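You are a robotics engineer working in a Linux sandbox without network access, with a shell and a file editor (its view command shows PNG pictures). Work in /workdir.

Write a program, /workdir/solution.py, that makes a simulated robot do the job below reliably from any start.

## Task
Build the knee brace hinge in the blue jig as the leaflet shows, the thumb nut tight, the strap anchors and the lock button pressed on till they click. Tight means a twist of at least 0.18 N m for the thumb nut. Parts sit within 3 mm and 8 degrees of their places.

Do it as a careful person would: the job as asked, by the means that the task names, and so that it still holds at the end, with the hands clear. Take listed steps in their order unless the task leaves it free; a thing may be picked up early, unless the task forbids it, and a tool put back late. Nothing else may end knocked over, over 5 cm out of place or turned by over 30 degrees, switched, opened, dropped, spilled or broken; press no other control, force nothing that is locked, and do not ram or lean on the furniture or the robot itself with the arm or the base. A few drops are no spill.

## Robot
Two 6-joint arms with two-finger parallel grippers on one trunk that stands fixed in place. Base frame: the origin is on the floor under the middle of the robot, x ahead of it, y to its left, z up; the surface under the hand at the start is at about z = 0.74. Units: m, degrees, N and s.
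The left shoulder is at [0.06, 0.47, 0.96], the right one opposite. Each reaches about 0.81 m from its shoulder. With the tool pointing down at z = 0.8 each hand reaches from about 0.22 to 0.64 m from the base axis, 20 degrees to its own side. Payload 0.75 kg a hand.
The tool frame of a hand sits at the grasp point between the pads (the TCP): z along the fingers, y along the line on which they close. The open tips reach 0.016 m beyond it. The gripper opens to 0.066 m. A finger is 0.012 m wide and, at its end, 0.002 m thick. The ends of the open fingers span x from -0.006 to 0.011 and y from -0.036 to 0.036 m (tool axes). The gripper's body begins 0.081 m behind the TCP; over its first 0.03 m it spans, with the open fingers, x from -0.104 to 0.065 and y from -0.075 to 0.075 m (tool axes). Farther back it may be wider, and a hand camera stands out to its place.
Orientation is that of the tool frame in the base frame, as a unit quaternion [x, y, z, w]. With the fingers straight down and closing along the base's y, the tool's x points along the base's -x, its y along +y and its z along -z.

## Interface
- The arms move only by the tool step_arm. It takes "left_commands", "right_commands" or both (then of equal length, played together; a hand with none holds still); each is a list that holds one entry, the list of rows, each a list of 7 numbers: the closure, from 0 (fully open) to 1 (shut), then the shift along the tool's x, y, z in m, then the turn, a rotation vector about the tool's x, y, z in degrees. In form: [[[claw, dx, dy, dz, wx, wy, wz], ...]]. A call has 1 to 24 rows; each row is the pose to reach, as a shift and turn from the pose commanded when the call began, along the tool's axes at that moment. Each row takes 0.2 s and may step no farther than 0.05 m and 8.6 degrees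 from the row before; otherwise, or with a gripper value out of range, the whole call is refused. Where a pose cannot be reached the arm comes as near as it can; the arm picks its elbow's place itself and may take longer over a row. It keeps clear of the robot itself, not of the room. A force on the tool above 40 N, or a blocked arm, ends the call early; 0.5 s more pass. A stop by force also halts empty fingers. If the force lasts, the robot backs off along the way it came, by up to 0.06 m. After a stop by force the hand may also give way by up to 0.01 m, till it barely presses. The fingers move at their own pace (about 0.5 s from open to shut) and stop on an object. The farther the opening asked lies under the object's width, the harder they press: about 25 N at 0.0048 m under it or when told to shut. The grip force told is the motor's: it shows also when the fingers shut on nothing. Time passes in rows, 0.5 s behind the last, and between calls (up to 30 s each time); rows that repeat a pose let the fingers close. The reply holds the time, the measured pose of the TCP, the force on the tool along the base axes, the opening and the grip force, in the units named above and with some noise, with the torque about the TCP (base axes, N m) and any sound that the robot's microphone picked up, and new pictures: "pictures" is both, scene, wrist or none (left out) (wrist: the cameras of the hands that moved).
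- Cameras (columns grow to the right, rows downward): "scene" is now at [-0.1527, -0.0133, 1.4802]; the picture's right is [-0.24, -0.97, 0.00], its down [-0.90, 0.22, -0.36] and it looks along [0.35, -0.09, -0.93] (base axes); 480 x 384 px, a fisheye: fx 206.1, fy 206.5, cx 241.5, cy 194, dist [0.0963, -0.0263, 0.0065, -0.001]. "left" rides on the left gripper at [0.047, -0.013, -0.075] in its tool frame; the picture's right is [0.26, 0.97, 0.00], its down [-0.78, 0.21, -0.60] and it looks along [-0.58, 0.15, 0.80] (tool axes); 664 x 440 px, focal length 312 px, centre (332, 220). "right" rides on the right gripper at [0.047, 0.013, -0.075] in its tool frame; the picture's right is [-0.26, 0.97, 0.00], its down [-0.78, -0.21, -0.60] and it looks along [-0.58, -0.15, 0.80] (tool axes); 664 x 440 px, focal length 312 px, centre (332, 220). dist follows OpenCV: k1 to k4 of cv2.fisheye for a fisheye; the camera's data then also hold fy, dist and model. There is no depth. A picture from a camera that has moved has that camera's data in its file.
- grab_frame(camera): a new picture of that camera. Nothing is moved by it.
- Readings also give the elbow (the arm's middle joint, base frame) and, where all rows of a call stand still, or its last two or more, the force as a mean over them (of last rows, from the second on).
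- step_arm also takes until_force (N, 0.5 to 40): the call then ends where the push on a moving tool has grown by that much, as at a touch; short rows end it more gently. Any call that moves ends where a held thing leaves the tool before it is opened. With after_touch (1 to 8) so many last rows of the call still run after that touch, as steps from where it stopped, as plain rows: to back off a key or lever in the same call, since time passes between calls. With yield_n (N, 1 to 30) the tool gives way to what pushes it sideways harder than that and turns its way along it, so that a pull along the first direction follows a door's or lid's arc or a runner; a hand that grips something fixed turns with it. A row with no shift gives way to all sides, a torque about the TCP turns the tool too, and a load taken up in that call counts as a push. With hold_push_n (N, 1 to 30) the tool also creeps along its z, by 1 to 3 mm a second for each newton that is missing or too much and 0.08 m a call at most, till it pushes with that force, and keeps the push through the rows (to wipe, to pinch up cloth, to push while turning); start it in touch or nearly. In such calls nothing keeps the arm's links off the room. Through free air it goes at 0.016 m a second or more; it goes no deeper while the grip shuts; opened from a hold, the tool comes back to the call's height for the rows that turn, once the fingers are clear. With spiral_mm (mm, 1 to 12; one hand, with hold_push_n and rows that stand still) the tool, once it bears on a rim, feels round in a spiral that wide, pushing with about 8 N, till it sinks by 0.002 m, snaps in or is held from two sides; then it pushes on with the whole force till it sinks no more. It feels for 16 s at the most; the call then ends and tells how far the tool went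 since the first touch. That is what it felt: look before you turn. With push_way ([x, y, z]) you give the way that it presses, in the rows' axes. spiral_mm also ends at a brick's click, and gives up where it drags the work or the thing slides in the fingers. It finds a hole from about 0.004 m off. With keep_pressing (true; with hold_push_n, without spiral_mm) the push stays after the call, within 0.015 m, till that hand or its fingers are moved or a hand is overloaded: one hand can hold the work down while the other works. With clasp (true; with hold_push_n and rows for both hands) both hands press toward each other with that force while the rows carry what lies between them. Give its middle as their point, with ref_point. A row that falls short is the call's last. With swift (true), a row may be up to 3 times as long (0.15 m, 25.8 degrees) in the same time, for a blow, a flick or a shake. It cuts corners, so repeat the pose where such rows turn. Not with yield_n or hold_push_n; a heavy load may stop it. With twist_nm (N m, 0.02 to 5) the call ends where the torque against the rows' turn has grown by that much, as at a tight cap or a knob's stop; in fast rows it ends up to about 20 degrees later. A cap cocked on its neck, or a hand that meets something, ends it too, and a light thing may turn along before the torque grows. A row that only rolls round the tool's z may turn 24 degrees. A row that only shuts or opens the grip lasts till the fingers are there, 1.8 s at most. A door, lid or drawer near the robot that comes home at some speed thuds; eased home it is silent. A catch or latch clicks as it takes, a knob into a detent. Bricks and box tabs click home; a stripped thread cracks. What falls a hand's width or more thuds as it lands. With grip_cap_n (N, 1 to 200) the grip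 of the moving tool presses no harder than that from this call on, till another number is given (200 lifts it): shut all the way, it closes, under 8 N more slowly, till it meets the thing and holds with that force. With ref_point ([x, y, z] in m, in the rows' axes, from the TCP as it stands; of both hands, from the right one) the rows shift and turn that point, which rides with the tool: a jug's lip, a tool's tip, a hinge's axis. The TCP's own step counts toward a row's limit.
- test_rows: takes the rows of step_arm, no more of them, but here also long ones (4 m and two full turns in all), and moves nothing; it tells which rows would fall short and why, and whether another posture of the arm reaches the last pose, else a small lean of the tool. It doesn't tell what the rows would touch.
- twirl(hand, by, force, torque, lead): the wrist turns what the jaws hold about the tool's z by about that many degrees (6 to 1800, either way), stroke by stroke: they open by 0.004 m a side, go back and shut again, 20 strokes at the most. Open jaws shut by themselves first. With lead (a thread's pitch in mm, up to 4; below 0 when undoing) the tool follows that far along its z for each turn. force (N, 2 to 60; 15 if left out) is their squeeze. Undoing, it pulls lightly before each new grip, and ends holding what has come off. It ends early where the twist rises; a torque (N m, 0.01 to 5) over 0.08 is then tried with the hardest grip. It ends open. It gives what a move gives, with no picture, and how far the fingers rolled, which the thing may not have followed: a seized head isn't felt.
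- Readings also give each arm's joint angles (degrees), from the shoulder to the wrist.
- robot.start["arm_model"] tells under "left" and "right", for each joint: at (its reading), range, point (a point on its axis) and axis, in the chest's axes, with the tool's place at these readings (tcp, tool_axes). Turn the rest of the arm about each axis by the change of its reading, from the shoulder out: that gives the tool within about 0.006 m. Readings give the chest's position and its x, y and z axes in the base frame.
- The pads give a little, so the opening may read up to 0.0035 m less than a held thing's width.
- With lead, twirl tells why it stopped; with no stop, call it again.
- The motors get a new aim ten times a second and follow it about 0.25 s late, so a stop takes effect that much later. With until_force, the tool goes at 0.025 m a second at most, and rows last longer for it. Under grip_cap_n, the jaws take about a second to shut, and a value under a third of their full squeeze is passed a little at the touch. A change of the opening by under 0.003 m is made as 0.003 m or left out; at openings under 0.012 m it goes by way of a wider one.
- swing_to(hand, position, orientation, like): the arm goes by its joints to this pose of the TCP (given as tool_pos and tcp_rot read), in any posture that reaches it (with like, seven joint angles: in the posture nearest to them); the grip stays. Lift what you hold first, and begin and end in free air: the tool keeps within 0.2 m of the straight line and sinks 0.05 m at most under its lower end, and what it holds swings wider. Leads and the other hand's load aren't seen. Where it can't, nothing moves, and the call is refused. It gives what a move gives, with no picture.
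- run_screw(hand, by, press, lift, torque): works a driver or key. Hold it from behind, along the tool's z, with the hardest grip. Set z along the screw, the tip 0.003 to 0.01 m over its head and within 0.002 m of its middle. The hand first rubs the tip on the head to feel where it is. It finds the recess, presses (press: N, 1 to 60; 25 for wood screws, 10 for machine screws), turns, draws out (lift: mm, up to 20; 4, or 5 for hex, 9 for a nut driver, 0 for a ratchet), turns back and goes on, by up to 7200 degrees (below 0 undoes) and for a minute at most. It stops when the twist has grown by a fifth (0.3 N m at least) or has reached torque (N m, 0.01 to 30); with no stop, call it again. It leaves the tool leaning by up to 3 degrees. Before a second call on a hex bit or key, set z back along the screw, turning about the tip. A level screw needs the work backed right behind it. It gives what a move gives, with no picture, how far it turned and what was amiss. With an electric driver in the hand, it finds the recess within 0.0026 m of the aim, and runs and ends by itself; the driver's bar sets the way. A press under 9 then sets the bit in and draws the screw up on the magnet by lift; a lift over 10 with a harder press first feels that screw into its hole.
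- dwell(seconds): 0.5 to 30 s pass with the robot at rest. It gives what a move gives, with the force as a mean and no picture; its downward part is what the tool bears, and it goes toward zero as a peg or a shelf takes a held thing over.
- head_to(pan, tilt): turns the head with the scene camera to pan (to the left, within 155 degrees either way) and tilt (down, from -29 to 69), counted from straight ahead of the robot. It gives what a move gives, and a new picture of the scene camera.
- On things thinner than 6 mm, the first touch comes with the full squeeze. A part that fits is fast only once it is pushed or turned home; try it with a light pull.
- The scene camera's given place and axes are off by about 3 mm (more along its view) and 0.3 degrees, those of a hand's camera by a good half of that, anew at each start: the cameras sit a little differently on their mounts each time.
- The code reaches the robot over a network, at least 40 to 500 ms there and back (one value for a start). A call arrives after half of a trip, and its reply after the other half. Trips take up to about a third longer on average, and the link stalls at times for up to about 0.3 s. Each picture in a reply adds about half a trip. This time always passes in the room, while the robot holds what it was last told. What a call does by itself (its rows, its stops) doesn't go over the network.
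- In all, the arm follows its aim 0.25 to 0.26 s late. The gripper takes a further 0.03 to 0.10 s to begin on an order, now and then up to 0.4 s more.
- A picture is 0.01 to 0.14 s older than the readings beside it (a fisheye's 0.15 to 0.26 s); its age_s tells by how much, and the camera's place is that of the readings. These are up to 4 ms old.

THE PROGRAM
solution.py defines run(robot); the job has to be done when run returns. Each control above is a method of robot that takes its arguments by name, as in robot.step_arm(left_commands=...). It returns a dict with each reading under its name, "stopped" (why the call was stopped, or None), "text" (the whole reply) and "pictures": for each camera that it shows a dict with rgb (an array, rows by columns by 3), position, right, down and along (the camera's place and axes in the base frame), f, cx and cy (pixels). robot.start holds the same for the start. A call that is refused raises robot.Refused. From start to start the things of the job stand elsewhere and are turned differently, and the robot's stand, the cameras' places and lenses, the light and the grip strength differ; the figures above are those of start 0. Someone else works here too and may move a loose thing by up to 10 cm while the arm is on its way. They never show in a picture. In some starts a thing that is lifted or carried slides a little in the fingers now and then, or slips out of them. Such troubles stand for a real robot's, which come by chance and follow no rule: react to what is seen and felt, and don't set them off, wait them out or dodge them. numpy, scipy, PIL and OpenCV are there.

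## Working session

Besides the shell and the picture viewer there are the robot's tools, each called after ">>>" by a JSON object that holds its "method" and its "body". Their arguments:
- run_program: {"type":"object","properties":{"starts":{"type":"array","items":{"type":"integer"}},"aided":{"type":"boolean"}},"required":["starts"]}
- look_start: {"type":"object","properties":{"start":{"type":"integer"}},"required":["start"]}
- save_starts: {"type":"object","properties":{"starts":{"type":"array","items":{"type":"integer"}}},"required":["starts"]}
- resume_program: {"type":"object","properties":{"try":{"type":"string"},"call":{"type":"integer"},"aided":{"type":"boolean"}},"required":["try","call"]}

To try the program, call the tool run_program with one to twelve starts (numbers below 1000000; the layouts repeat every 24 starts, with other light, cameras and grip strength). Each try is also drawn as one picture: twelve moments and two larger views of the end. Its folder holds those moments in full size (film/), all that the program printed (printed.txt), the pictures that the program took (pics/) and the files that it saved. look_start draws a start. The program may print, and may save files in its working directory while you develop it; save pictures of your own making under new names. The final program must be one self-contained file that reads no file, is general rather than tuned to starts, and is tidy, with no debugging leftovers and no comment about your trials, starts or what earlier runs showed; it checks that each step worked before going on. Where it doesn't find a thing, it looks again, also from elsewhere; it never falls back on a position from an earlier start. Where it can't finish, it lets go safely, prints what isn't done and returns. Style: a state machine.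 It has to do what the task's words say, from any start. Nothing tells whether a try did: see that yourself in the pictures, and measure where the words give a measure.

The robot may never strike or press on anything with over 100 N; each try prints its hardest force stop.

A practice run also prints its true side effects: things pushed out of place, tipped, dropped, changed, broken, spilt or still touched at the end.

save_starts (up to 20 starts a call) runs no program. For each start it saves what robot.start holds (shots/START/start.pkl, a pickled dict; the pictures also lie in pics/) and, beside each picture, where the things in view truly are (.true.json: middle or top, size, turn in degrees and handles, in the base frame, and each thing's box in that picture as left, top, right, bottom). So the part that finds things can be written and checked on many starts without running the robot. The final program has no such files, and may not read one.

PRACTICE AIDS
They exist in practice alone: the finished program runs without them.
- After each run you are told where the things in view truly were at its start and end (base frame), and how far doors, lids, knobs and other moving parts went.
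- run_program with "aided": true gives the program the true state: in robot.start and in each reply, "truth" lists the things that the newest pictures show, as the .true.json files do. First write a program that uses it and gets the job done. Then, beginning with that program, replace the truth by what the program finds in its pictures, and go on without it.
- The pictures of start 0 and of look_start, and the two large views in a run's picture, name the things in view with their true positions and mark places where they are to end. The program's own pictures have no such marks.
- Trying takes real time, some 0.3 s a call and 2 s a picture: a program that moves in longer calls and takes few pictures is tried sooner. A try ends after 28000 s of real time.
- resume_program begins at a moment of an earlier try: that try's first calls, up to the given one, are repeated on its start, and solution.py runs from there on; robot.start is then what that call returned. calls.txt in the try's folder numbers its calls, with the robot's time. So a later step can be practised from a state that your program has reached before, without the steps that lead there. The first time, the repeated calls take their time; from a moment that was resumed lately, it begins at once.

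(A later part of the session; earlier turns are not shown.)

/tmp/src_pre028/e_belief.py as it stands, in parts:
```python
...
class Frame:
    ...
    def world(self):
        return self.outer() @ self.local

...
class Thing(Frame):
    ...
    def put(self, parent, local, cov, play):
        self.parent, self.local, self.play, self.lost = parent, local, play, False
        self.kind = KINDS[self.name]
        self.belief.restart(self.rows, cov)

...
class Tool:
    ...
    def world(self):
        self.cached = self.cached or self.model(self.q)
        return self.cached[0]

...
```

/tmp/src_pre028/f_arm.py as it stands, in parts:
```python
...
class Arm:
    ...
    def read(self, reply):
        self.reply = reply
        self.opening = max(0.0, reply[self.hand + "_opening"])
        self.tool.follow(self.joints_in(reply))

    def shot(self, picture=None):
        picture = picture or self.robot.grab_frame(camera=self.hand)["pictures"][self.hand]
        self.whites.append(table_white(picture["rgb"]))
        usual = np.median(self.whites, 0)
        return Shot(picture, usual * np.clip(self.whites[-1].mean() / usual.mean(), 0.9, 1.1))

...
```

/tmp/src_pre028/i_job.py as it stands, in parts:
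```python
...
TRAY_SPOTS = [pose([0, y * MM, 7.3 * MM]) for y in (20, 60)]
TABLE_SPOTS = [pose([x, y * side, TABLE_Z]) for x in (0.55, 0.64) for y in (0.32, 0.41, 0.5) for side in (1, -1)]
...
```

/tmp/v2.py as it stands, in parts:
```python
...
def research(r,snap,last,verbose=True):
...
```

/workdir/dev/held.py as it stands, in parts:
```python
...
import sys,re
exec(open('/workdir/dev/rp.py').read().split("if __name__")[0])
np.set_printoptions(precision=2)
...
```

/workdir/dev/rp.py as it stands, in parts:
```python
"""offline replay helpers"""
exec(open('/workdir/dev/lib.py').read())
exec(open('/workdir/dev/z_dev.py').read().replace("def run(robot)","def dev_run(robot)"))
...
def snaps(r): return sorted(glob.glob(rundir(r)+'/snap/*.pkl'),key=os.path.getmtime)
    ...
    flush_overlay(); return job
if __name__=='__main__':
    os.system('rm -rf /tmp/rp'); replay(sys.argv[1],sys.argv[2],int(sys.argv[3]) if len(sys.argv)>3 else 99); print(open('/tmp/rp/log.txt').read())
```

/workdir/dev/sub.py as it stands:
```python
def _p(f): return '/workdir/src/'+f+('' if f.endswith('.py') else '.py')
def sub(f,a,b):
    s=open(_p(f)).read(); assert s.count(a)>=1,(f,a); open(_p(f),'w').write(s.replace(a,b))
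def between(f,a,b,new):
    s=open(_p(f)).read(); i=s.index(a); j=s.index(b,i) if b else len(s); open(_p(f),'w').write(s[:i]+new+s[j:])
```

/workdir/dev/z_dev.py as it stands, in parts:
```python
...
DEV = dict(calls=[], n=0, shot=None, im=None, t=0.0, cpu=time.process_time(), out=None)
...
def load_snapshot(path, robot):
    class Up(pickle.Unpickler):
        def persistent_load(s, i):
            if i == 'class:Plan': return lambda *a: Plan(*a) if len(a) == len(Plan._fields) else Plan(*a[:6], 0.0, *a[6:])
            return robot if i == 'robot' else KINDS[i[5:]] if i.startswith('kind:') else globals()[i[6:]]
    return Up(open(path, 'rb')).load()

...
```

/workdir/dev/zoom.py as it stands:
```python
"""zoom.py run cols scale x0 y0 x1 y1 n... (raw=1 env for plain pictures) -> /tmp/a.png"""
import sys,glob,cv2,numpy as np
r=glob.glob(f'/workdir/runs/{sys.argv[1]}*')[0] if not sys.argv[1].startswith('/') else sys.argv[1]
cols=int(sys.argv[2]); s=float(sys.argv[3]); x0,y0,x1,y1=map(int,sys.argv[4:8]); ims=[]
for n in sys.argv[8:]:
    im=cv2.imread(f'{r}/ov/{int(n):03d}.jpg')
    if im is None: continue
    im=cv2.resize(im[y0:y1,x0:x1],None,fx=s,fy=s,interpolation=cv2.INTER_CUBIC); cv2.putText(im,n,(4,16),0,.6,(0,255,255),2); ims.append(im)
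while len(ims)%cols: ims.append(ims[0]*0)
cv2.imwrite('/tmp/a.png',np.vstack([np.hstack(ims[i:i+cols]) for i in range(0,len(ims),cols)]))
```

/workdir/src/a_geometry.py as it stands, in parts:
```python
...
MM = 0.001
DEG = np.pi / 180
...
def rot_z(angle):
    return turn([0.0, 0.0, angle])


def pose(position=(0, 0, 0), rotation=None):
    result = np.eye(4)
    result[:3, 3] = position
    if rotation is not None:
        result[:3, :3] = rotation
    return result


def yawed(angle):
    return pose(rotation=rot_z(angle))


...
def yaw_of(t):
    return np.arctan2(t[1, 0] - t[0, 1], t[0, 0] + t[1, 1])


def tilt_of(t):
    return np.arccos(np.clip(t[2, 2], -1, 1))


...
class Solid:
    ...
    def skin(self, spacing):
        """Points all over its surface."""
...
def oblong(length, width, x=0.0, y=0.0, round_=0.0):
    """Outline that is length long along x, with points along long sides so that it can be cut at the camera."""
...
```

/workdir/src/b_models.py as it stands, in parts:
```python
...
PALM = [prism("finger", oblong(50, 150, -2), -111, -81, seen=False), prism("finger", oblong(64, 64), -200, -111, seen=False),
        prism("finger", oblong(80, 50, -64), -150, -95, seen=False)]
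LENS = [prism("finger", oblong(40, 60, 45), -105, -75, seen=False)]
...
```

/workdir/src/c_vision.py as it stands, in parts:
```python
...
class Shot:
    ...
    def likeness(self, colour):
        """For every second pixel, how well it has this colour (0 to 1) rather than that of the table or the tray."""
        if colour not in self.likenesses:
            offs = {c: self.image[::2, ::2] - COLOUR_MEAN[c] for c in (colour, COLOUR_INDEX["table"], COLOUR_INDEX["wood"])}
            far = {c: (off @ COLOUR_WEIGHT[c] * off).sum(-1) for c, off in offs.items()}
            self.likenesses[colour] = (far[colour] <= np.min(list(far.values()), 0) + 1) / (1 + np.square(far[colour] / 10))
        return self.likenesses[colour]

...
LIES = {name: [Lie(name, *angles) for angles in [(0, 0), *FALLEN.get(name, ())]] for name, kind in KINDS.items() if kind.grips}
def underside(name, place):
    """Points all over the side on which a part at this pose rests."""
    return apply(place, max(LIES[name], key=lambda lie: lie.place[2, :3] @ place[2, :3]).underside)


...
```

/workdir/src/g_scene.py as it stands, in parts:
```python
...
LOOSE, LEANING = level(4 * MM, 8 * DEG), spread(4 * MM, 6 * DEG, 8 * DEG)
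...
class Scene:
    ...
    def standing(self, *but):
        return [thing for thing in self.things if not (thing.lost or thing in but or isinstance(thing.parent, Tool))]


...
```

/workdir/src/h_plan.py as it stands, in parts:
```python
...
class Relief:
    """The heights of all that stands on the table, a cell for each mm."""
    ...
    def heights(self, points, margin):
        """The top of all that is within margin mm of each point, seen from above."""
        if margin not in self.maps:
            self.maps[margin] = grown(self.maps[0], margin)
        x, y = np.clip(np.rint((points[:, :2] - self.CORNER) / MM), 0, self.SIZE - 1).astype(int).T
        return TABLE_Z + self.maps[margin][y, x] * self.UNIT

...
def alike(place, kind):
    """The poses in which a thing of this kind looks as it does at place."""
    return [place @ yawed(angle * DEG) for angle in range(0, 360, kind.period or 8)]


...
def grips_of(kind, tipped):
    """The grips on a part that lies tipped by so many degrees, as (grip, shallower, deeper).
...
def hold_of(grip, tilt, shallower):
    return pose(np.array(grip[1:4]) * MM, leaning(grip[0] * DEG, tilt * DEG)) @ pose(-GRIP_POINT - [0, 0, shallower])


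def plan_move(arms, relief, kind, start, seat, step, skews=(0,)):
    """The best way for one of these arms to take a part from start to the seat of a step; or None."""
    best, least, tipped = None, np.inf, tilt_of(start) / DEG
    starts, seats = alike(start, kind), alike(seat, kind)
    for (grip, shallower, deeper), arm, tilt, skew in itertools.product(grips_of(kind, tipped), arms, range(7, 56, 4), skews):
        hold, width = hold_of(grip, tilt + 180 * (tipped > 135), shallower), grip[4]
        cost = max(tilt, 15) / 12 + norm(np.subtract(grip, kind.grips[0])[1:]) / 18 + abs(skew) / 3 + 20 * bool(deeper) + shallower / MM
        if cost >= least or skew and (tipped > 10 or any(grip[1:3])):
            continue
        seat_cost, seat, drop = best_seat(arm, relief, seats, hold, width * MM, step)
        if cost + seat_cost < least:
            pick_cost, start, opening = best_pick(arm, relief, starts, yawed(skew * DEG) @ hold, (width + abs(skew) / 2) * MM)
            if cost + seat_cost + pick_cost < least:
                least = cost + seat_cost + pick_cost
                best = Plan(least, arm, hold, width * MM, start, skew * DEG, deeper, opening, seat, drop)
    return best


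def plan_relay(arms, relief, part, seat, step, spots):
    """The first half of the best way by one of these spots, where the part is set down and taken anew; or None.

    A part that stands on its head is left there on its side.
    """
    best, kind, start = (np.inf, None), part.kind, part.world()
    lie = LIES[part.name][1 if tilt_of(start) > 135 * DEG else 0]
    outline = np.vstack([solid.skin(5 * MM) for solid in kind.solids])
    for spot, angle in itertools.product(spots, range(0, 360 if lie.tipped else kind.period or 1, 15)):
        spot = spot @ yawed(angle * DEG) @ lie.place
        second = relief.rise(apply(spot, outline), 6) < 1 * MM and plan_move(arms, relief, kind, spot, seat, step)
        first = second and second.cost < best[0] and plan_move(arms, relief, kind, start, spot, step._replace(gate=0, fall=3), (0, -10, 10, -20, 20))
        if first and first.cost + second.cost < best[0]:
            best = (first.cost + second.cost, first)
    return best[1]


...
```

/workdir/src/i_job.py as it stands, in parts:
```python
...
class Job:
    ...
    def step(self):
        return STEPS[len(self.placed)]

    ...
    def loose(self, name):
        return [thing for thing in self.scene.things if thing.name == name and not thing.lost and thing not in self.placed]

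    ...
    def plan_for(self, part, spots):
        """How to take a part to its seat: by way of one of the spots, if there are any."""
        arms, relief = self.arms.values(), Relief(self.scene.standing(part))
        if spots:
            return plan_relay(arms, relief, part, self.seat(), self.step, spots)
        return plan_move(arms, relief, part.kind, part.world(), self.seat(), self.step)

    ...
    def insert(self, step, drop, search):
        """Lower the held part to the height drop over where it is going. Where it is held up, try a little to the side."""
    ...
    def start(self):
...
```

```bash
cd /workdir; (OMP_NUM_THREADS=1 timeout 500 python3 /tmp/v2.py 0:296:361 1:158:223 2:318:382 5:226:290 6:224:288 1:339:396 4:414:478 10:167:272 2>&1)
```

```text
===== 0:296:361
[302 0.0] ? green pin 83 [ 0.454 -0.03 0.75 ] yaw -89 leans False support 0.80 n12 room False
[305 0.0] ? green pin 83 [ 0.453 -0.037 0.75 ] yaw -102 leans False support 0.86 n18 room True
[305 0.0] score 0.63 plain 1.00
[305 0.0] + green pin [ 0.453 -0.037 0.75 ] -103 leans False 83 | seen [453.4 -36.6 750.1] true [0.439, -0.033] foot 0.743 yaw -100.0 tilt 83
[308 0.0] left green pin 0.86 n12 | seen [453.6 -36.8 750.5] true [0.439, -0.033] foot 0.743 yaw -100.0 tilt 83
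[311 0.0] right green pin 0.74 n20 | seen [453.6 -36.6 750.4] true [0.439, -0.033] foot 0.743 yaw -100.0 tilt 83
[314 0.0] left green pin 0.89 n16 | seen [453.5 -36.9 750.5] true [0.439, -0.033] foot 0.743 yaw -100.0 tilt 83
   NO PLAN; drag ('left', array([-27., -22.,   0.])) 13s
===== 1:158:223
[164 0.0] ? green pin 83 [ 0.397 -0.066 0.75 ] yaw -141 leans False support 0.86 n24 room True
[164 0.0] ? green pin 83 [ 0.397 -0.066 0.749] yaw -141 leans True support 0.93 n25 room True
[164 0.0] score 0.58 plain 1.00
[164 0.0] + green pin [ 0.398 -0.067 0.748] -141 leans True 81 | seen [397.1 -66.1 748.6] true [0.39, -0.049] foot 0.743 yaw -124.0 tilt 83
[167 0.0] right green pin 0.69 n24 | seen [397.4 -65.4 749.5] true [0.39, -0.049] foot 0.743 yaw -124.0 tilt 83
[170 0.0] left green pin 0.77 n20 | seen [397. -65.7 749.9] true [0.39, -0.049] foot 0.743 yaw -124.0 tilt 83
[173 0.0] right green pin 0.61 n27 | seen [397.1 -65.8 749.7] true [0.39, -0.049] foot 0.743 yaw -124.0 tilt 83
   NO PLAN; drag ('left', array([-25.,   9.,   0.])) 13s
===== 2:318:382
[382 0.0] ? green pin 83 [0.51 0.036 0.775] yaw 34 leans True support 0.52 n11 room True
===== 5:226:290
===== 6:224:288
[229 0.0] ? red pin 83 [0.516 0.056 0.743] yaw 9 leans False support 0.63 n16 room True
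[235 0.0] ? red pin 83 [0.522 0.056 0.743] yaw -0 leans False support 0.80 n18 room True
[235 0.0] score 0.71 plain 1.00
[235 0.0] + red pin [0.521 0.056 0.743] -0 leans False 83 | seen [521.5 56.4 742.7] true [0.516, 0.042] foot 0.735 yaw -2.0 tilt 83
[238 0.0] left red pin 0.68 n28 | seen [521.7 56.5 742.9] true [0.516, 0.042] foot 0.735 yaw -2.0 tilt 83
[241 0.0] right red pin 0.81 n25 | seen [521.6 56.5 742.9] true [0.516, 0.042] foot 0.735 yaw -2.0 tilt 83
[244 0.0] left red pin 0.74 n30 | seen [521.7 56.4 742.9] true [0.516, 0.042] foot 0.735 yaw -2.0 tilt 83
   PLAN relay 0 right cost 16.0 q [ 43.  72.  46.  24.  32. 108.] seat q [ 37.  67.  51.  56.  26. -72.] open 19 lean -30 -> 51 0s
===== 1:339:396
[341 0.0] ? anchor 90 [0.583 0.278 0.754] yaw -1 leans False support 0.68 n34 room True
[341 0.0] ? anchor 90 [0.581 0.262 0.754] yaw 178 leans False support 0.82 n42 room True
[341 0.0] score 0.83 plain 1.00
[341 0.0] + anchor [0.582 0.262 0.754] 178 leans False 90 
[344 0.0] right anchor 0.89 n17 | seen [581.3 262.1 753.9] true [0.586, 0.272] foot 0.74 yaw -92.0 tilt 90
[347 0.0] left anchor 0.85 n64 | seen [581.8 262.5 753.9] true [0.586, 0.272] foot 0.74 yaw -92.0 tilt 90
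[349 0.0] left anchor 0.75 n30 | seen [581.8 262.1 753.8] true [0.586, 0.272] foot 0.74 yaw -92.0 tilt 90
   PLAN relay 0 left cost 9.0 q [ 5. 68. 58. 51. 63. 63.] seat q [ 23.  72.  39.  44.  58. -90.] open 64 lean -47 -> 43 0s
===== 4:414:478
[416 0.0] ? button 90 [0.398 0.023 0.758] yaw 73 leans False support 0.80 n28 room True
[416 0.0] ? button 90 [0.394 0.024 0.763] yaw 82 leans True support 0.69 n25 room True
[416 0.0] score 0.50 plain 1.00
[416 0.0] + button [0.414 0.018 0.758] -107 leans False 90 | seen [414.1 17.7 757.7] true [0.405, 0.016] foot 0.748 yaw -18.0 tilt 90
[419 0.0] right button 0.77 n26 | seen [414. 18.7 758.1] true [0.405, 0.016] foot 0.748 yaw -18.0 tilt 90
[422 0.0] left button 0.86 n38 | seen [414.1 17.9 758.1] true [0.405, 0.016] foot 0.748 yaw -18.0 tilt 90
[425 0.0] right button 0.88 n30 | seen [413.7 18.5 758.2] true [0.405, 0.016] foot 0.748 yaw -18.0 tilt 90
   NO PLAN; drag ('right', array([-29., -20.,   0.])) 9s
===== 10:167:272
[169 0.0] ? nut 180 [ 0.604 -0.244 0.764] yaw -3 leans False support 0.81 n52 room True
[169 0.0] score 0.70 plain 1.00
[169 0.0] + nut [ 0.603 -0.244 0.764] 178 leans False 180 
[171 0.0] right nut 0.93 n50 
[173 0.0] right nut 0.58 n30 
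[175 0.0] right nut 0.92 n66 
   PLAN relay 2 right cost 12.8 q [   9.   77.   35.   42.   73. -105.] seat q [  62.   60.   81. -117.   27.  -78.] open 47 lean 39 -> -42 1s
```

```bash
cd /workdir; python3 - <<'EOF'
import sys; sys.path.insert(0,'/workdir/dev')
from sub import *
sub('b_models','oblong(80, 50, -64), -150, -95','oblong(80, 50, -64), -150, -81')
EOF
cat > /tmp/v3.py <<'EOF'
exec(open('/workdir/dev/rp.py').read().split("if __name__")[0])
def at_step(r,k):
    for f in snaps(r):
        if 'choose' in f:
            job,state,n=load_snapshot(f,None)
            if len(job.placed)==k: return job
rng=np.random.default_rng(1); k=int(sys.argv[1]); li=int(sys.argv[2]); box=[float(v) for v in sys.argv[3:7]]; res=[]
for r in ('027_start10','027_start12'):
  job=at_step(r,k); part=job.loose(job.step.name)[0]; lie=LIES[part.name][li]; n=0
  while n<int(sys.argv[7]):
    relief=Relief(job.scene.standing(part)); p=np.array([rng.uniform(*box[:2]),rng.uniform(*box[2:]),0]); p[2]=relief.heights(p[None],0)[0]; yaw=rng.uniform(-180,180) if lie.tipped else rng.uniform(-40,40)
    T=pose(p,rot_z(yaw*DEG))@lie.place; h=relief.heights(underside(part.name,T),1)
    if np.ptp(h)>MM or p[2]>.753: continue
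    n+=1; part.put(None,T,LOOSE,LOOSE); t0=time.time(); out='none'
    for i,spots in enumerate(([], [job.scene.tray.world() @ s for s in TRAY_SPOTS], TABLE_SPOTS)):
        if pl:=job.plan_for(part,spots): out=f'{i} {pl.arm.hand} {pl.cost:.0f} lean {np.arcsin(-(pl.start@pl.hold)[2,0])/DEG:.0f}'; break
    res.append(out!='none'); print(p.round(3),'axis',round(np.arctan2(T[1,2],T[0,2])/DEG),out,f'{time.time()-t0:.0f}s',flush=True)
print(np.mean(res))
EOF
OMP_NUM_THREADS=1 timeout 500 python3 /tmp/v3.py 12 1 0.38 0.53 -0.08 0.06 8; python3 dev/zoom.py 028_start2 2 1 0 0 664 440 320 323; cp /tmp/a.png /tmp/b.png;  python3 dev/zoom.py 028_start5 2 1 0 0 664 440 228 231; python3 -c "
import cv2,numpy as np; cv2.imwrite('/tmp/a.png',np.vstack([cv2.imread('/tmp/b.png'),cv2.imread('/tmp/a.png')]))"
```

```text
[0.457 0.053 0.747] axis 142 0 left 12 lean -28 0s
[ 0.504 -0.023  0.74 ] axis -72 0 right 11 lean -28 0s
[0.429 0.03  0.747] axis -161 0 left 8 lean -40 0s
[ 0.448 -0.061  0.747] axis -125 none 10s
[ 0.411 -0.043  0.747] axis 0 none 8s
[ 0.422 -0.012  0.747] axis 83 0 left 8 lean -40 0s
[0.524 0.021 0.74 ] axis -75 none 8s
[ 0.422 -0.058  0.747] axis 79 0 left 8 lean -36 0s
[ 0.386 -0.006  0.747] axis -105 none 11s
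[ 0.469 -0.044  0.747] axis 32 none 9s
[0.509 0.043 0.74 ] axis -100 0 right 10 lean -40 0s
[0.412 0.01  0.747] axis 20 none 9s
[ 0.525 -0.059  0.74 ] axis -96 none 10s
[ 0.514 -0.021  0.74 ] axis -58 none 9s
[0.417 0.028 0.747] axis 166 0 left 8 lean -40 0s
[ 0.405 -0.027  0.747] axis -156 0 left 12 lean -35 0s
0.5
```

View /tmp/a.png

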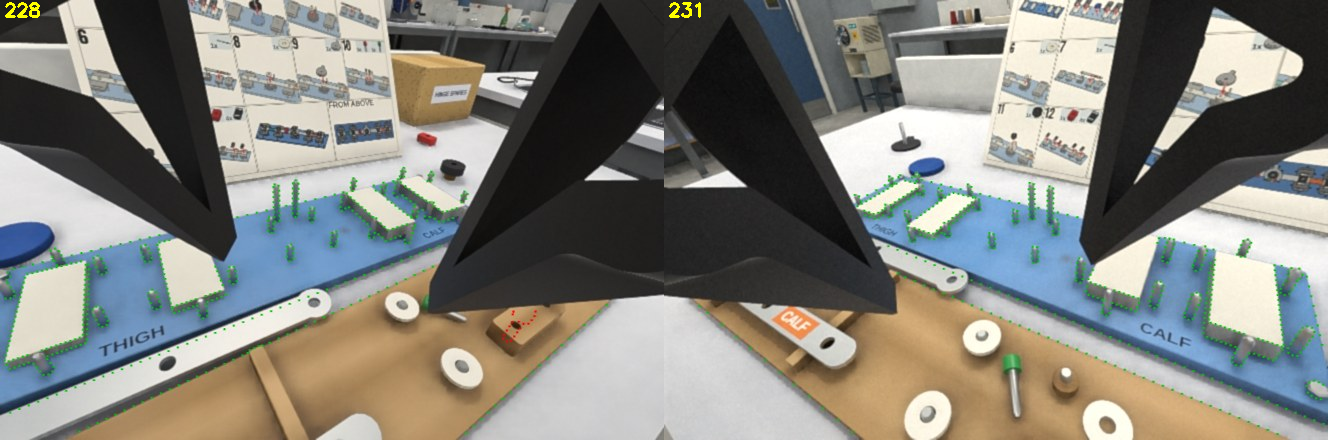

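```bash
cd /workdir; python3 - <<'EOF'
import sys; sys.path.insert(0,'/workdir/dev')
from sub import *
sub('h_plan','''    starts, seats = alike(start, kind), alike(seat, kind)
    for (grip, shallower, deeper), arm, tilt, skew in itertools.product(grips_of(kind, tipped), arms, range(7, 56, 4), skews):
        hold, width = hold_of(grip, tilt + 180 * (tipped > 135), shallower), grip[4]
        cost = max(tilt, 15) / 12 +''','''    starts, seats = alike(start, kind), alike(seat, kind)
    tilts = [tilt for tilt in range(7, 240, 4) if max(abs(tilt - tipped), abs(tilt - tilt_of(seat) / DEG)) < 56]
    for (grip, shallower, deeper), arm, tilt, skew in itertools.product(grips_of(kind, tipped), arms, tilts, skews):
        hold, width = hold_of(grip, tilt, shallower), grip[4]
        cost = max(abs(tilt - tipped * (tipped > 45)), 15) / 12 +''')
between('h_plan','''    A part that stands on its head is left there on its side.''','''        second = relief''','''    A part that has fallen over may be left there on its side.
    """
    best, kind, start = (np.inf, None), part.kind, part.world()
    lies = LIES[part.name]["pin" in part.name:2] if tilt_of(start) > 45 * DEG else LIES[part.name][:1]
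    turns = [yawed(angle * DEG) @ lie.place for lie in lies for angle in (range(0, 360, 30) if lie.tipped else range(0, kind.period or 1, 15))]
    outline = np.vstack([solid.skin(5 * MM) for solid in kind.solids])
    for spot in [spot @ turned for spot in spots for turned in turns]:
''')
EOF
grep -n 'tilts = ' -B3 -A8 src/h_plan.py | cut -c1-190
cat > /tmp/v4.py <<'EOF'
exec(open('/tmp/v2.py').read().split("if __name__")[0].replace("exec(open('/workdir/dev/rp.py').read().split(\"",""),{}) if 0 else None
src=open('/tmp/v2.py').read(); exec(src[:src.rindex("if __name__")])
_spot=spot
def spot(shot,camera,hidden,pattern,places,yaws):
    f=_spot(shot,camera,hidden,pattern,places,yaws); print(DEV['n'],len(yaws),[(round(s,2),T[:3,3].round(3).tolist(),round(yaw_of(T)/DEG)) for s,T in f]); 
    if DEV['n']==231 and len(yaws)>1: cv2.imwrite('/tmp/a.png',np.hstack([(shot.likeness(c)*255).astype(np.uint8)[::-1,::-1] for c in np.unique(pattern.colours)]))
    return f
job,part=research('028_start5','226_search',231)
print([(t.name,t.world()[:3,3].round(3)) for t in job.scene.standing() if t.name in('washer','plate')])
EOF
python3 /tmp/v4.py
```

```text
124-    """The best way for one of these arms to take a part from start to the seat of a step; or None."""
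125-    best, least, tipped = None, np.inf, tilt_of(start) / DEG
126-    starts, seats = alike(start, kind), alike(seat, kind)
127:    tilts = [tilt for tilt in range(7, 240, 4) if max(abs(tilt - tipped), abs(tilt - tilt_of(seat) / DEG)) < 56]
128-    for (grip, shallower, deeper), arm, tilt, skew in itertools.product(grips_of(kind, tipped), arms, tilts, skews):
129-        hold, width = hold_of(grip, tilt, shallower), grip[4]
130-        cost = max(abs(tilt - tipped * (tipped > 45)), 15) / 12 + norm(np.subtract(grip, kind.grips[0])[1:]) / 18 + abs(skew) / 3 + 20 * bool(deeper) + shallower / MM
131-        if cost >= least or skew and (tipped > 10 or any(grip[1:3])):
132-            continue
133-        seat_cost, seat, drop = best_seat(arm, relief, seats, hold, width * MM, step)
134-        if cost + seat_cost < least:
135-            pick_cost, start, opening = best_pick(arm, relief, starts, yawed(skew * DEG) @ hold, (width + abs(skew) / 2) * MM)
228 1 [(np.float64(0.38), [0.616, -0.216, 0.74], 0), (np.float64(0.33), [0.6, -0.192, 0.752], 0), (np.float64(0.31), [0.58, -0.168, 0.766], 0)]
228 30 []
231 1 [(np.float64(0.67), [0.456, -0.052, 0.747], 0)]
231 30 [(np.float64(0.33), [0.468, -0.044, 0.747], -12)]
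[('washer', array([ 0.473, -0.018,  0.758])), ('washer', array([ 0.416, -0.019,  0.758])), ('washer', array([ 0.475, -0.077,  0.758])), ('plate', array([ 0.445, -0.199,  0.758]))]
```

```bash
cd /workdir; ls; wc -l src/*.py; ls dev
```

```text
dev
pics
runs
shots
solution.py
src
start0
   192 src/a_geometry.py
   136 src/b_models.py
   352 src/c_vision.py
    63 src/d_arm_model.py
   156 src/e_belief.py
   265 src/f_arm.py
   180 src/g_scene.py
   255 src/h_plan.py
   557 src/i_job.py
  2156 total
D.json
armerr.pkl
armerr.py
armerr2.py
ba0.py
base0.py
bias.py
brief.py
build.py
colours.py
drop.json
dyn.py
dyn2.py
dyn3.py
dyn4.py
dyn5.py
dyn6.py
fake.py
finger.pkl
fit_finger.py
fit_model.py
fixtures.pkl
g.sh
held.py
ins.py
joints.py
jq.py
lg.sh
lib.py
mfit.py
models_p.py
mont.py
ov.py
rp.py
state.pkl
sub.py
t_creep.py
t_plan.py
t_scene.py
t_start.py
tr.py
u.py
x_drop.py
x_force.py
x_shim.py
z_dev.py
zoom.py
```

```bash
cd /workdir; cat src/a_geometry.py src/b_models.py
```

```text
import itertools
from collections import namedtuple

import cv2
import numpy as np
from scipy.optimize import linprog
from scipy.spatial import ConvexHull
from scipy.spatial.transform import Rotation

MM = 0.001
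DEG = np.pi / 180
TABLE_Z = 0.74
DOWN = np.array([0.0, 0.0, -1.0])
HANDS = ("left", "right")
SIDE = {"left": 1.0, "right": -1.0}


# ---------------------------------------------------------------- poses (4 x 4 matrices)

def turn(vector):
    return cv2.Rodrigues(np.asarray(vector, float))[0]


def turn_vector(matrix):
    return Rotation.from_matrix(matrix).as_rotvec()


def rot_y(angle):
    return turn([0.0, angle, 0.0])


def rot_z(angle):
    return turn([0.0, 0.0, angle])


def pose(position=(0, 0, 0), rotation=None):
    result = np.eye(4)
    result[:3, 3] = position
    if rotation is not None:
        result[:3, :3] = rotation
    return result


def yawed(angle):
    return pose(rotation=rot_z(angle))


def inverse(t):
    return pose(-t[:3, :3].T @ t[:3, 3], t[:3, :3].T)


def apply(t, points):
    return np.asarray(points) @ t[:3, :3].T + t[:3, 3]


def nudge(t, step):
    """Shift by step[:3] and turn by step[3:] about the pose's own origin, in its parent's axes."""
    return pose(t[:3, 3] + step[:3], turn(step[3:]) @ t[:3, :3])


def gap(a, b):
    """The step that nudges b to a."""
    return np.r_[a[:3, 3] - b[:3, 3], turn_vector(a[:3, :3] @ b[:3, :3].T)]


def shifted(t, shift):
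    return pose(t[:3, 3] + shift, t[:3, :3])


def raised(t, height):
    return shifted(t, [0, 0, height])


def swivelled(t, centre, angle):
    """A pose turned about the upright through centre."""
    return pose(centre, rot_z(angle)) @ shifted(t, -centre)


def heading_of(tool):
    return np.arctan2(-tool[1, 0], -tool[0, 0])


def backed(tool, up, back=0.0):
    """A hand's pose, raised and drawn back from where it is heading; the other way if it leans over backward."""
    return shifted(tool, rot_z(heading_of(tool)) @ [back if tool[2, 0] > 0.25 else -back, 0, up])


def yaw_of(t):
    return np.arctan2(t[1, 0] - t[0, 1], t[0, 0] + t[1, 1])


def tilt_of(t):
    return np.arccos(np.clip(t[2, 2], -1, 1))


def wrap(angle, period=2 * np.pi):
    return (angle + period / 2) % period - period / 2


def norm(vector):
    return float(np.linalg.norm(vector))


def spread(shift, tilt, yaw=None, height=None):
    """Covariance of a pose step."""
    height = shift if height is None else height
    yaw = tilt if yaw is None else yaw
    return np.diag(np.square([shift, shift, height, tilt, tilt, yaw]))


def lever(arm):
    """Takes a step about one point to the same step about a point that lies arm away."""
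    result = np.eye(6)
    result[:3, 3:] = np.cross(np.eye(3), -np.asarray(arm, float))
    return result


def both_halves(rotation):
    """Takes a step into other axes."""
    return np.kron(np.eye(2), rotation)


# ---------------------------------------------------------------- convex solids

class Solid:
    """A convex piece of a thing. Corners are given in mm."""

    def __init__(self, corners, colour, seen=True):
        self.corners = np.asarray(corners, float) * MM
        self.colour = colour
        self.seen = seen
        hull = ConvexHull(self.corners)
        self.planes = hull.equations[np.unique(hull.equations.round(5), axis=0, return_index=True)[1]]
        self.triangles = self.corners[hull.simplices]

    def skin(self, spacing):
        """Points all over its surface."""
        points = []
        for triangle in self.triangles:
            count = int(np.linalg.norm(triangle - np.roll(triangle, 1, 0), axis=1).max() / spacing * 1.5) + 1
            shares = np.array([(i, j, count - i - j) for i in range(count + 1) for j in range(count + 1 - i)]) / count
            points.append(shares @ triangle)
        points = np.vstack(points)
        return np.vstack([self.corners, points[np.unique(np.rint(points / spacing), axis=0, return_index=True)[1]]])


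def ring(radius, x=0.0, y=0.0, sides=None, phase=0.0):
    sides = sides or (12 if radius < 3 else 20 if radius < 8 else 44)
    angles = (np.arange(sides) + phase) * 2 * np.pi / sides
    return np.c_[x + radius * np.cos(angles), y + radius * np.sin(angles)]


def oblong(length, width, x=0.0, y=0.0, round_=0.0):
    """Outline that is length long along x, with points along long sides so that it can be cut at the camera."""
    a, b = length / 2 - round_, width / 2 - round_
    if round_:
        arc = np.linspace(0, np.pi / 2, 6)
        quarter = np.c_[a + round_ * np.cos(arc), b + round_ * np.sin(arc)]
    else:
        quarter = np.array([[a, b]])
    along_x = [[u, width / 2] for u in np.arange(0, a - 5, 20)] if length > 70 else []
    along_y = [[length / 2, v] for v in np.arange(0, b - 5, 20)] if width > 70 else []
    quarter = np.vstack([quarter, *along_x, *along_y])
    return np.vstack([quarter * s for s in ((1, 1), (1, -1), (-1, 1), (-1, -1))]) + [x, y]


def stack(colour, *levels, seen=True):
    """The solid spanned by outlines at heights."""
    return Solid(np.vstack([np.c_[line, np.full(len(line), z)] for line, z in levels]), colour, seen)


def prism(colour, outline, low, high, seen=True):
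    return stack(colour, (outline, low), (outline, high), seen=seen)


def mark(colour, outline, z, layer=1):
    return prism(colour, outline, z, z + 0.03 * layer)


def peg(x, y, radius, low, high, tip, point):
    """A steel pin whose last tip mm taper to the radius point."""
    sides = len(ring(radius))
    return stack("steel", (ring(radius, x, y), low), (ring(radius, x, y), high - tip), (ring(point, x, y, sides), high))


def fill_hull(image, pixels, value):
    hull = cv2.convexHull(np.clip(pixels * 16, -1e6, 1e6).round().astype(np.int32))
    cv2.fillConvexPoly(image, hull, value, shift=4)


def grown(image, cells):
    return cv2.dilate(image, cv2.getStructuringElement(cv2.MORPH_ELLIPSE, (2 * cells + 1, 2 * cells + 1)))


# ---------------------------------------------------------------- what the things look like (mm)

# Colour of each surface as a share of the table's (red, green, blue), and how much its brightness varies.
COLOURS = {
    "unknown": (0.6, 0.6, 0.6, 3.0), "table": (0.95, 0.95, 0.95, 0.12), "finger": (0.17, 0.17, 0.16, 0.5),
    "blue": (0.48, 0.67, 0.87, 0.18), "block": (1.08, 1.06, 0.98, 0.1), "block side": (0.5, 0.52, 0.52, 0.35),
    "steel": (0.5, 0.52, 0.55, 0.38), "wood": (0.73, 0.56, 0.36, 0.25), "navy": (0.19, 0.34, 0.66, 0.25),
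    "black": (0.27, 0.27, 0.27, 0.27), "nylon": (1.0, 1.0, 0.91, 0.17), "nylon side": (0.55, 0.55, 0.5, 0.35),
    "alu": (0.95, 0.97, 0.95, 0.15), "hole": (0.35, 0.3, 0.25, 0.5), "teal": (0.35, 0.8, 0.8, 0.2),
    "orange": (1.1, 0.65, 0.35, 0.2), "grey": (0.75, 0.77, 0.77, 0.12), "grey side": (0.5, 0.5, 0.5, 0.25),
    "red": (0.86, 0.27, 0.24, 0.25), "green": (0.25, 0.65, 0.3, 0.25), "foam": (0.13, 0.17, 0.3, 0.3),
    "shell": (0.55, 0.56, 0.58, 0.18), "slot": (0.25, 0.25, 0.25, 0.3), "brass": (0.55, 0.38, 0.1, 0.35),
    "dark": (0.08, 0.07, 0.07, 0.5), "strip": (0.65, 0.65, 0.62, 0.4), "dark red": (0.35, 0.08, 0.07, 0.4),
}
SIGNS = list(itertools.product((1, -1), repeat=2))
NESTS = ((105, 19), (195, 19), (-95, 26), (-175, 26))
WASHER_PEGS = ((28.5, -80), (28.5, -20), (-28.5, -20))
PIN_HOLES = {"green pin": (-18.6, 10.75), "red pin": (-18.6, -10.75)}


def jig_solids():
    solids = [prism("blue", oblong(121.6, 458, 0, 10), 0, 12.2)]
    for y, top in NESTS:
        outline = oblong(80, 37.8, 0, y)
        solids += [prism("block side", outline, 12.2, top), mark("block", outline, top)]
        pins = [(51.2, 0), (-51.2, 0)] + [(28 * s, 28.5 * t) for s, t in SIGNS]
        solids += [peg(a, y + b, 2.8, 12.2, top + 9, 2, 1.9) for a, b in pins]
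    solids += [peg(38.1, 10.6 * s, 2.8, 12.2, 55.6, 2, 1.9) for s in (1, -1)]
    solids += [peg(23.15 * s, 23.15 * t, 2.8, 12.2, 28.5, 2, 1.9) for s, t in SIGNS]
    return solids + [prism("steel", ring(3.9, 51.8 * s, 10 + 221 * t), 12.2, 16.7) for s, t in SIGNS]


def tray_solids():
    solids = [prism("wood", oblong(110, 519.4, 1.5, 9.8), 0, 7.3), prism("wood", oblong(22, 64, -28.5, -102), 7.3, 23)]
    solids += [prism("wood", oblong(99, 10, 1.5, y), 7.3, 18) for y in (89.5, 219.5)]
    for x, y in WASHER_PEGS + ((-4.8, -200),):
        solids += [prism("wood", ring(6, x, y), 7.3, 18), prism("steel", ring(2.8, x, y), 18, 26, seen=False)]
    return solids


def tabbed(colour, radius, width, low, high):
    return [prism(colour, ring(radius), low, high), prism(colour, oblong(24, width, 32), low, high)]


def bar_solids(end, holes, label):
    outline = np.vstack([ring(11, 0, end - 11 * np.sign(end)), oblong(22, abs(end) - 11, 0, (end - 11 * np.sign(end)) / 2)])
    return [prism("alu", outline, 0, 4), prism("alu", ring(13.9), 0, 4.01), mark("hole", ring(4.5), 4),
            *[mark("hole", ring(4.75, 0, y), 4) for y in holes], mark(label, oblong(15.7, 39.7, 0, sum(holes) / 2), 4)]


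def washer_solids():
    return [prism("nylon side", ring(13), 0, 3), mark("nylon", ring(13), 3), mark("nylon side", ring(4.5), 3, 2)]


def plate_solids():
    holes = [ring(3.45, *hole) for hole in (*PIN_HOLES.values(), (-21.5, 0))] + [ring(4.45)]
    return tabbed("grey side", 29, 14.1, 0, 8) + tabbed("grey", 29, 14.1, 8, 8.03) + [mark("hole", hole, 8, 2) for hole in holes]


def pin_solids(colour):
    head = stack(colour, (ring(5.2), 25), (ring(5.95), 25.7), (ring(5.95), 34.3), (ring(5.2), 35))
    return [head, prism("steel", ring(3), 0, 25)]


def cuff_solids():
    outline = oblong(94.9, 49.8, round_=12)
    return [prism("foam", outline, 0, 5.8), prism("shell", outline, 5.8, 12), peg(0, 0, 4.05, 12, 26, 2.9, 1.6),
            *[mark("slot", oblong(4, 34, x), 12) for x in (38, -38)]]


def nut_solids():
    return [prism("black", ring(18, sides=12), 12, 24), prism("brass", ring(8.6, sides=24), 0, 12), mark("dark", ring(4.1), 24)]


def button_solids():
    return [prism("red", oblong(33.9, 21.9, round_=4), 4, 15), prism("red", oblong(31.7, 15.7), 0, 4), mark("dark red", ring(4.5), 15)]


def anchor_solids():
    return [prism("black", oblong(51.7, 27.8, round_=3.3), 3.5, 15), prism("black", oblong(49.8, 21.6), 0, 3.5),
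            mark("dark", ring(4.5), 15), *[mark("strip", oblong(5.4, 22.2, x), 15) for x in (18.6, -18.6)]]


def finger_solids(side):
    """One finger of the shut gripper, in the tool's frame."""
    tip = [[x, y, 16] for x in (8.8, -1.07) for y in (-0.24, 1.27)]
    middle = [[-18, 4.28, -33], [-18, 17.87, -33], [18.89, 4.79, -33], [18.89, 21.77, -33]]
    back = list(itertools.product((-27, 21), (6, 27), (-57,)))
    knuckle = [[x, y, z] for x, z in ring(9, 19, -49) for y in (5, 28)]
    root = list(itertools.product((-27, 21), (6, 30), (-81,)))
    pieces = (tip + middle, middle + back, back + knuckle + root)
    return [Solid(np.multiply(piece, [1, side, 1]), "finger", seen=piece is pieces[0]) for piece in pieces]


FINGERS = {side: finger_solids(side) for side in (1, -1)}
PALM = [prism("finger", oblong(50, 150, -2), -111, -81, seen=False), prism("finger", oblong(64, 64), -200, -111, seen=False),
        prism("finger", oblong(80, 50, -64), -150, -81, seen=False)]
LENS = [prism("finger", oblong(40, 60, 45), -105, -75, seen=False)]
TABLE = [prism("table", oblong(700, 1300), -20, 0, seen=False)]

# period: the turn in degrees after which a thing looks the same (0: round). grips: where the fingertips may take it,
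# each as (direction of the hand in degrees, x, y, z, width between the fingers), the best ones first.
Kind = namedtuple("Kind", "solids period grips")
KINDS = {
    "jig": Kind(jig_solids(), 360, []),
    "tray": Kind(tray_solids(), 360, []),
    "cuff": Kind(cuff_solids(), 180, [(0, x, 0, 9, 50) for x in (0, -12, 12)] + [(way, 0, 0, 20.5, 8) for way in range(15, 180, 15)]),
    "pad": Kind([prism("navy", ring(28.5), 0, 10)], 0, [(0, 0, 0, 8.5, 58)]),
    "hub": Kind(tabbed("black", 28.9, 13.7, 0, 5.7) + [peg(0, 0, 3.95, 5.7, 46, 2, 3.1)], 360,
                [(way, 0, 0, 36, 8) for way in range(-84, 85, 6)]),
    "washer": Kind(washer_solids(), 0, [(0, 0, 0, 2, 26)]),
    "thigh bar": Kind(bar_solids(221.6, (105, 195), "teal") + [peg(0, 55, 4, 4, 13, 2.4, 2.1)], 360,
                      [(-90, 0, y, 2.5, 22) for y in (135, 125, 145, 155)]),
    "calf bar": Kind(bar_solids(-199.2, (-95, -175), "orange"), 360, [(90, 0, -y, 2.5, 22) for y in (135, 125, 115, 145, 160)]),
    "plate": Kind(plate_solids(), 360, [(way, 0, 0, 4.5, 58) for way in range(-66, 67, 6)]),
    "green pin": Kind(pin_solids("green"), 0, [(0, 0, 0, 31.5, 12)]),
    "red pin": Kind(pin_solids("red"), 0, [(0, 0, 0, 31.5, 12)]),
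    "nut": Kind(nut_solids(), 30, [(15, 0, 0, 19, 35)]),
    "button": Kind(button_solids(), 180, [(0, 0, 0, 11.5, 22), (90, 0, 0, 11.5, 34)]),
    "anchor": Kind(anchor_solids(), 180, [(0, 0, 0, 11.5, 28), (90, 0, 0, 11.5, 52)]),
}
# How else than upright a part comes to lie when it falls: degrees tipped about its x, after being spun about its z.
FALLEN = {"green pin": [(83, 0)], "red pin": [(83, 0)], "nut": [(90, 15), (180, 0)], "button": [(90, 0)], "anchor": [(90, 0)]}


def squeezed(kind, opening):
    """A soft part as it looks between the fingers."""
    share = (opening - 0.5 * MM) / np.ptp(kind.solids[0].corners[:, 1])
    return kind._replace(solids=[Solid(solid.corners / MM * [1, share, 1], solid.colour) for solid in kind.solids])


TRAY_PLACES = [("washer", *at, 18) for at in WASHER_PEGS] + [
    ("plate", -4.8, -200, 18), ("green pin", -28.5, -80.8, 8), ("red pin", -28.5, -122.8, 8),
    ("thigh bar", 28.8, 45, 18), ("calf bar", -26.2, 250, 18)]
```

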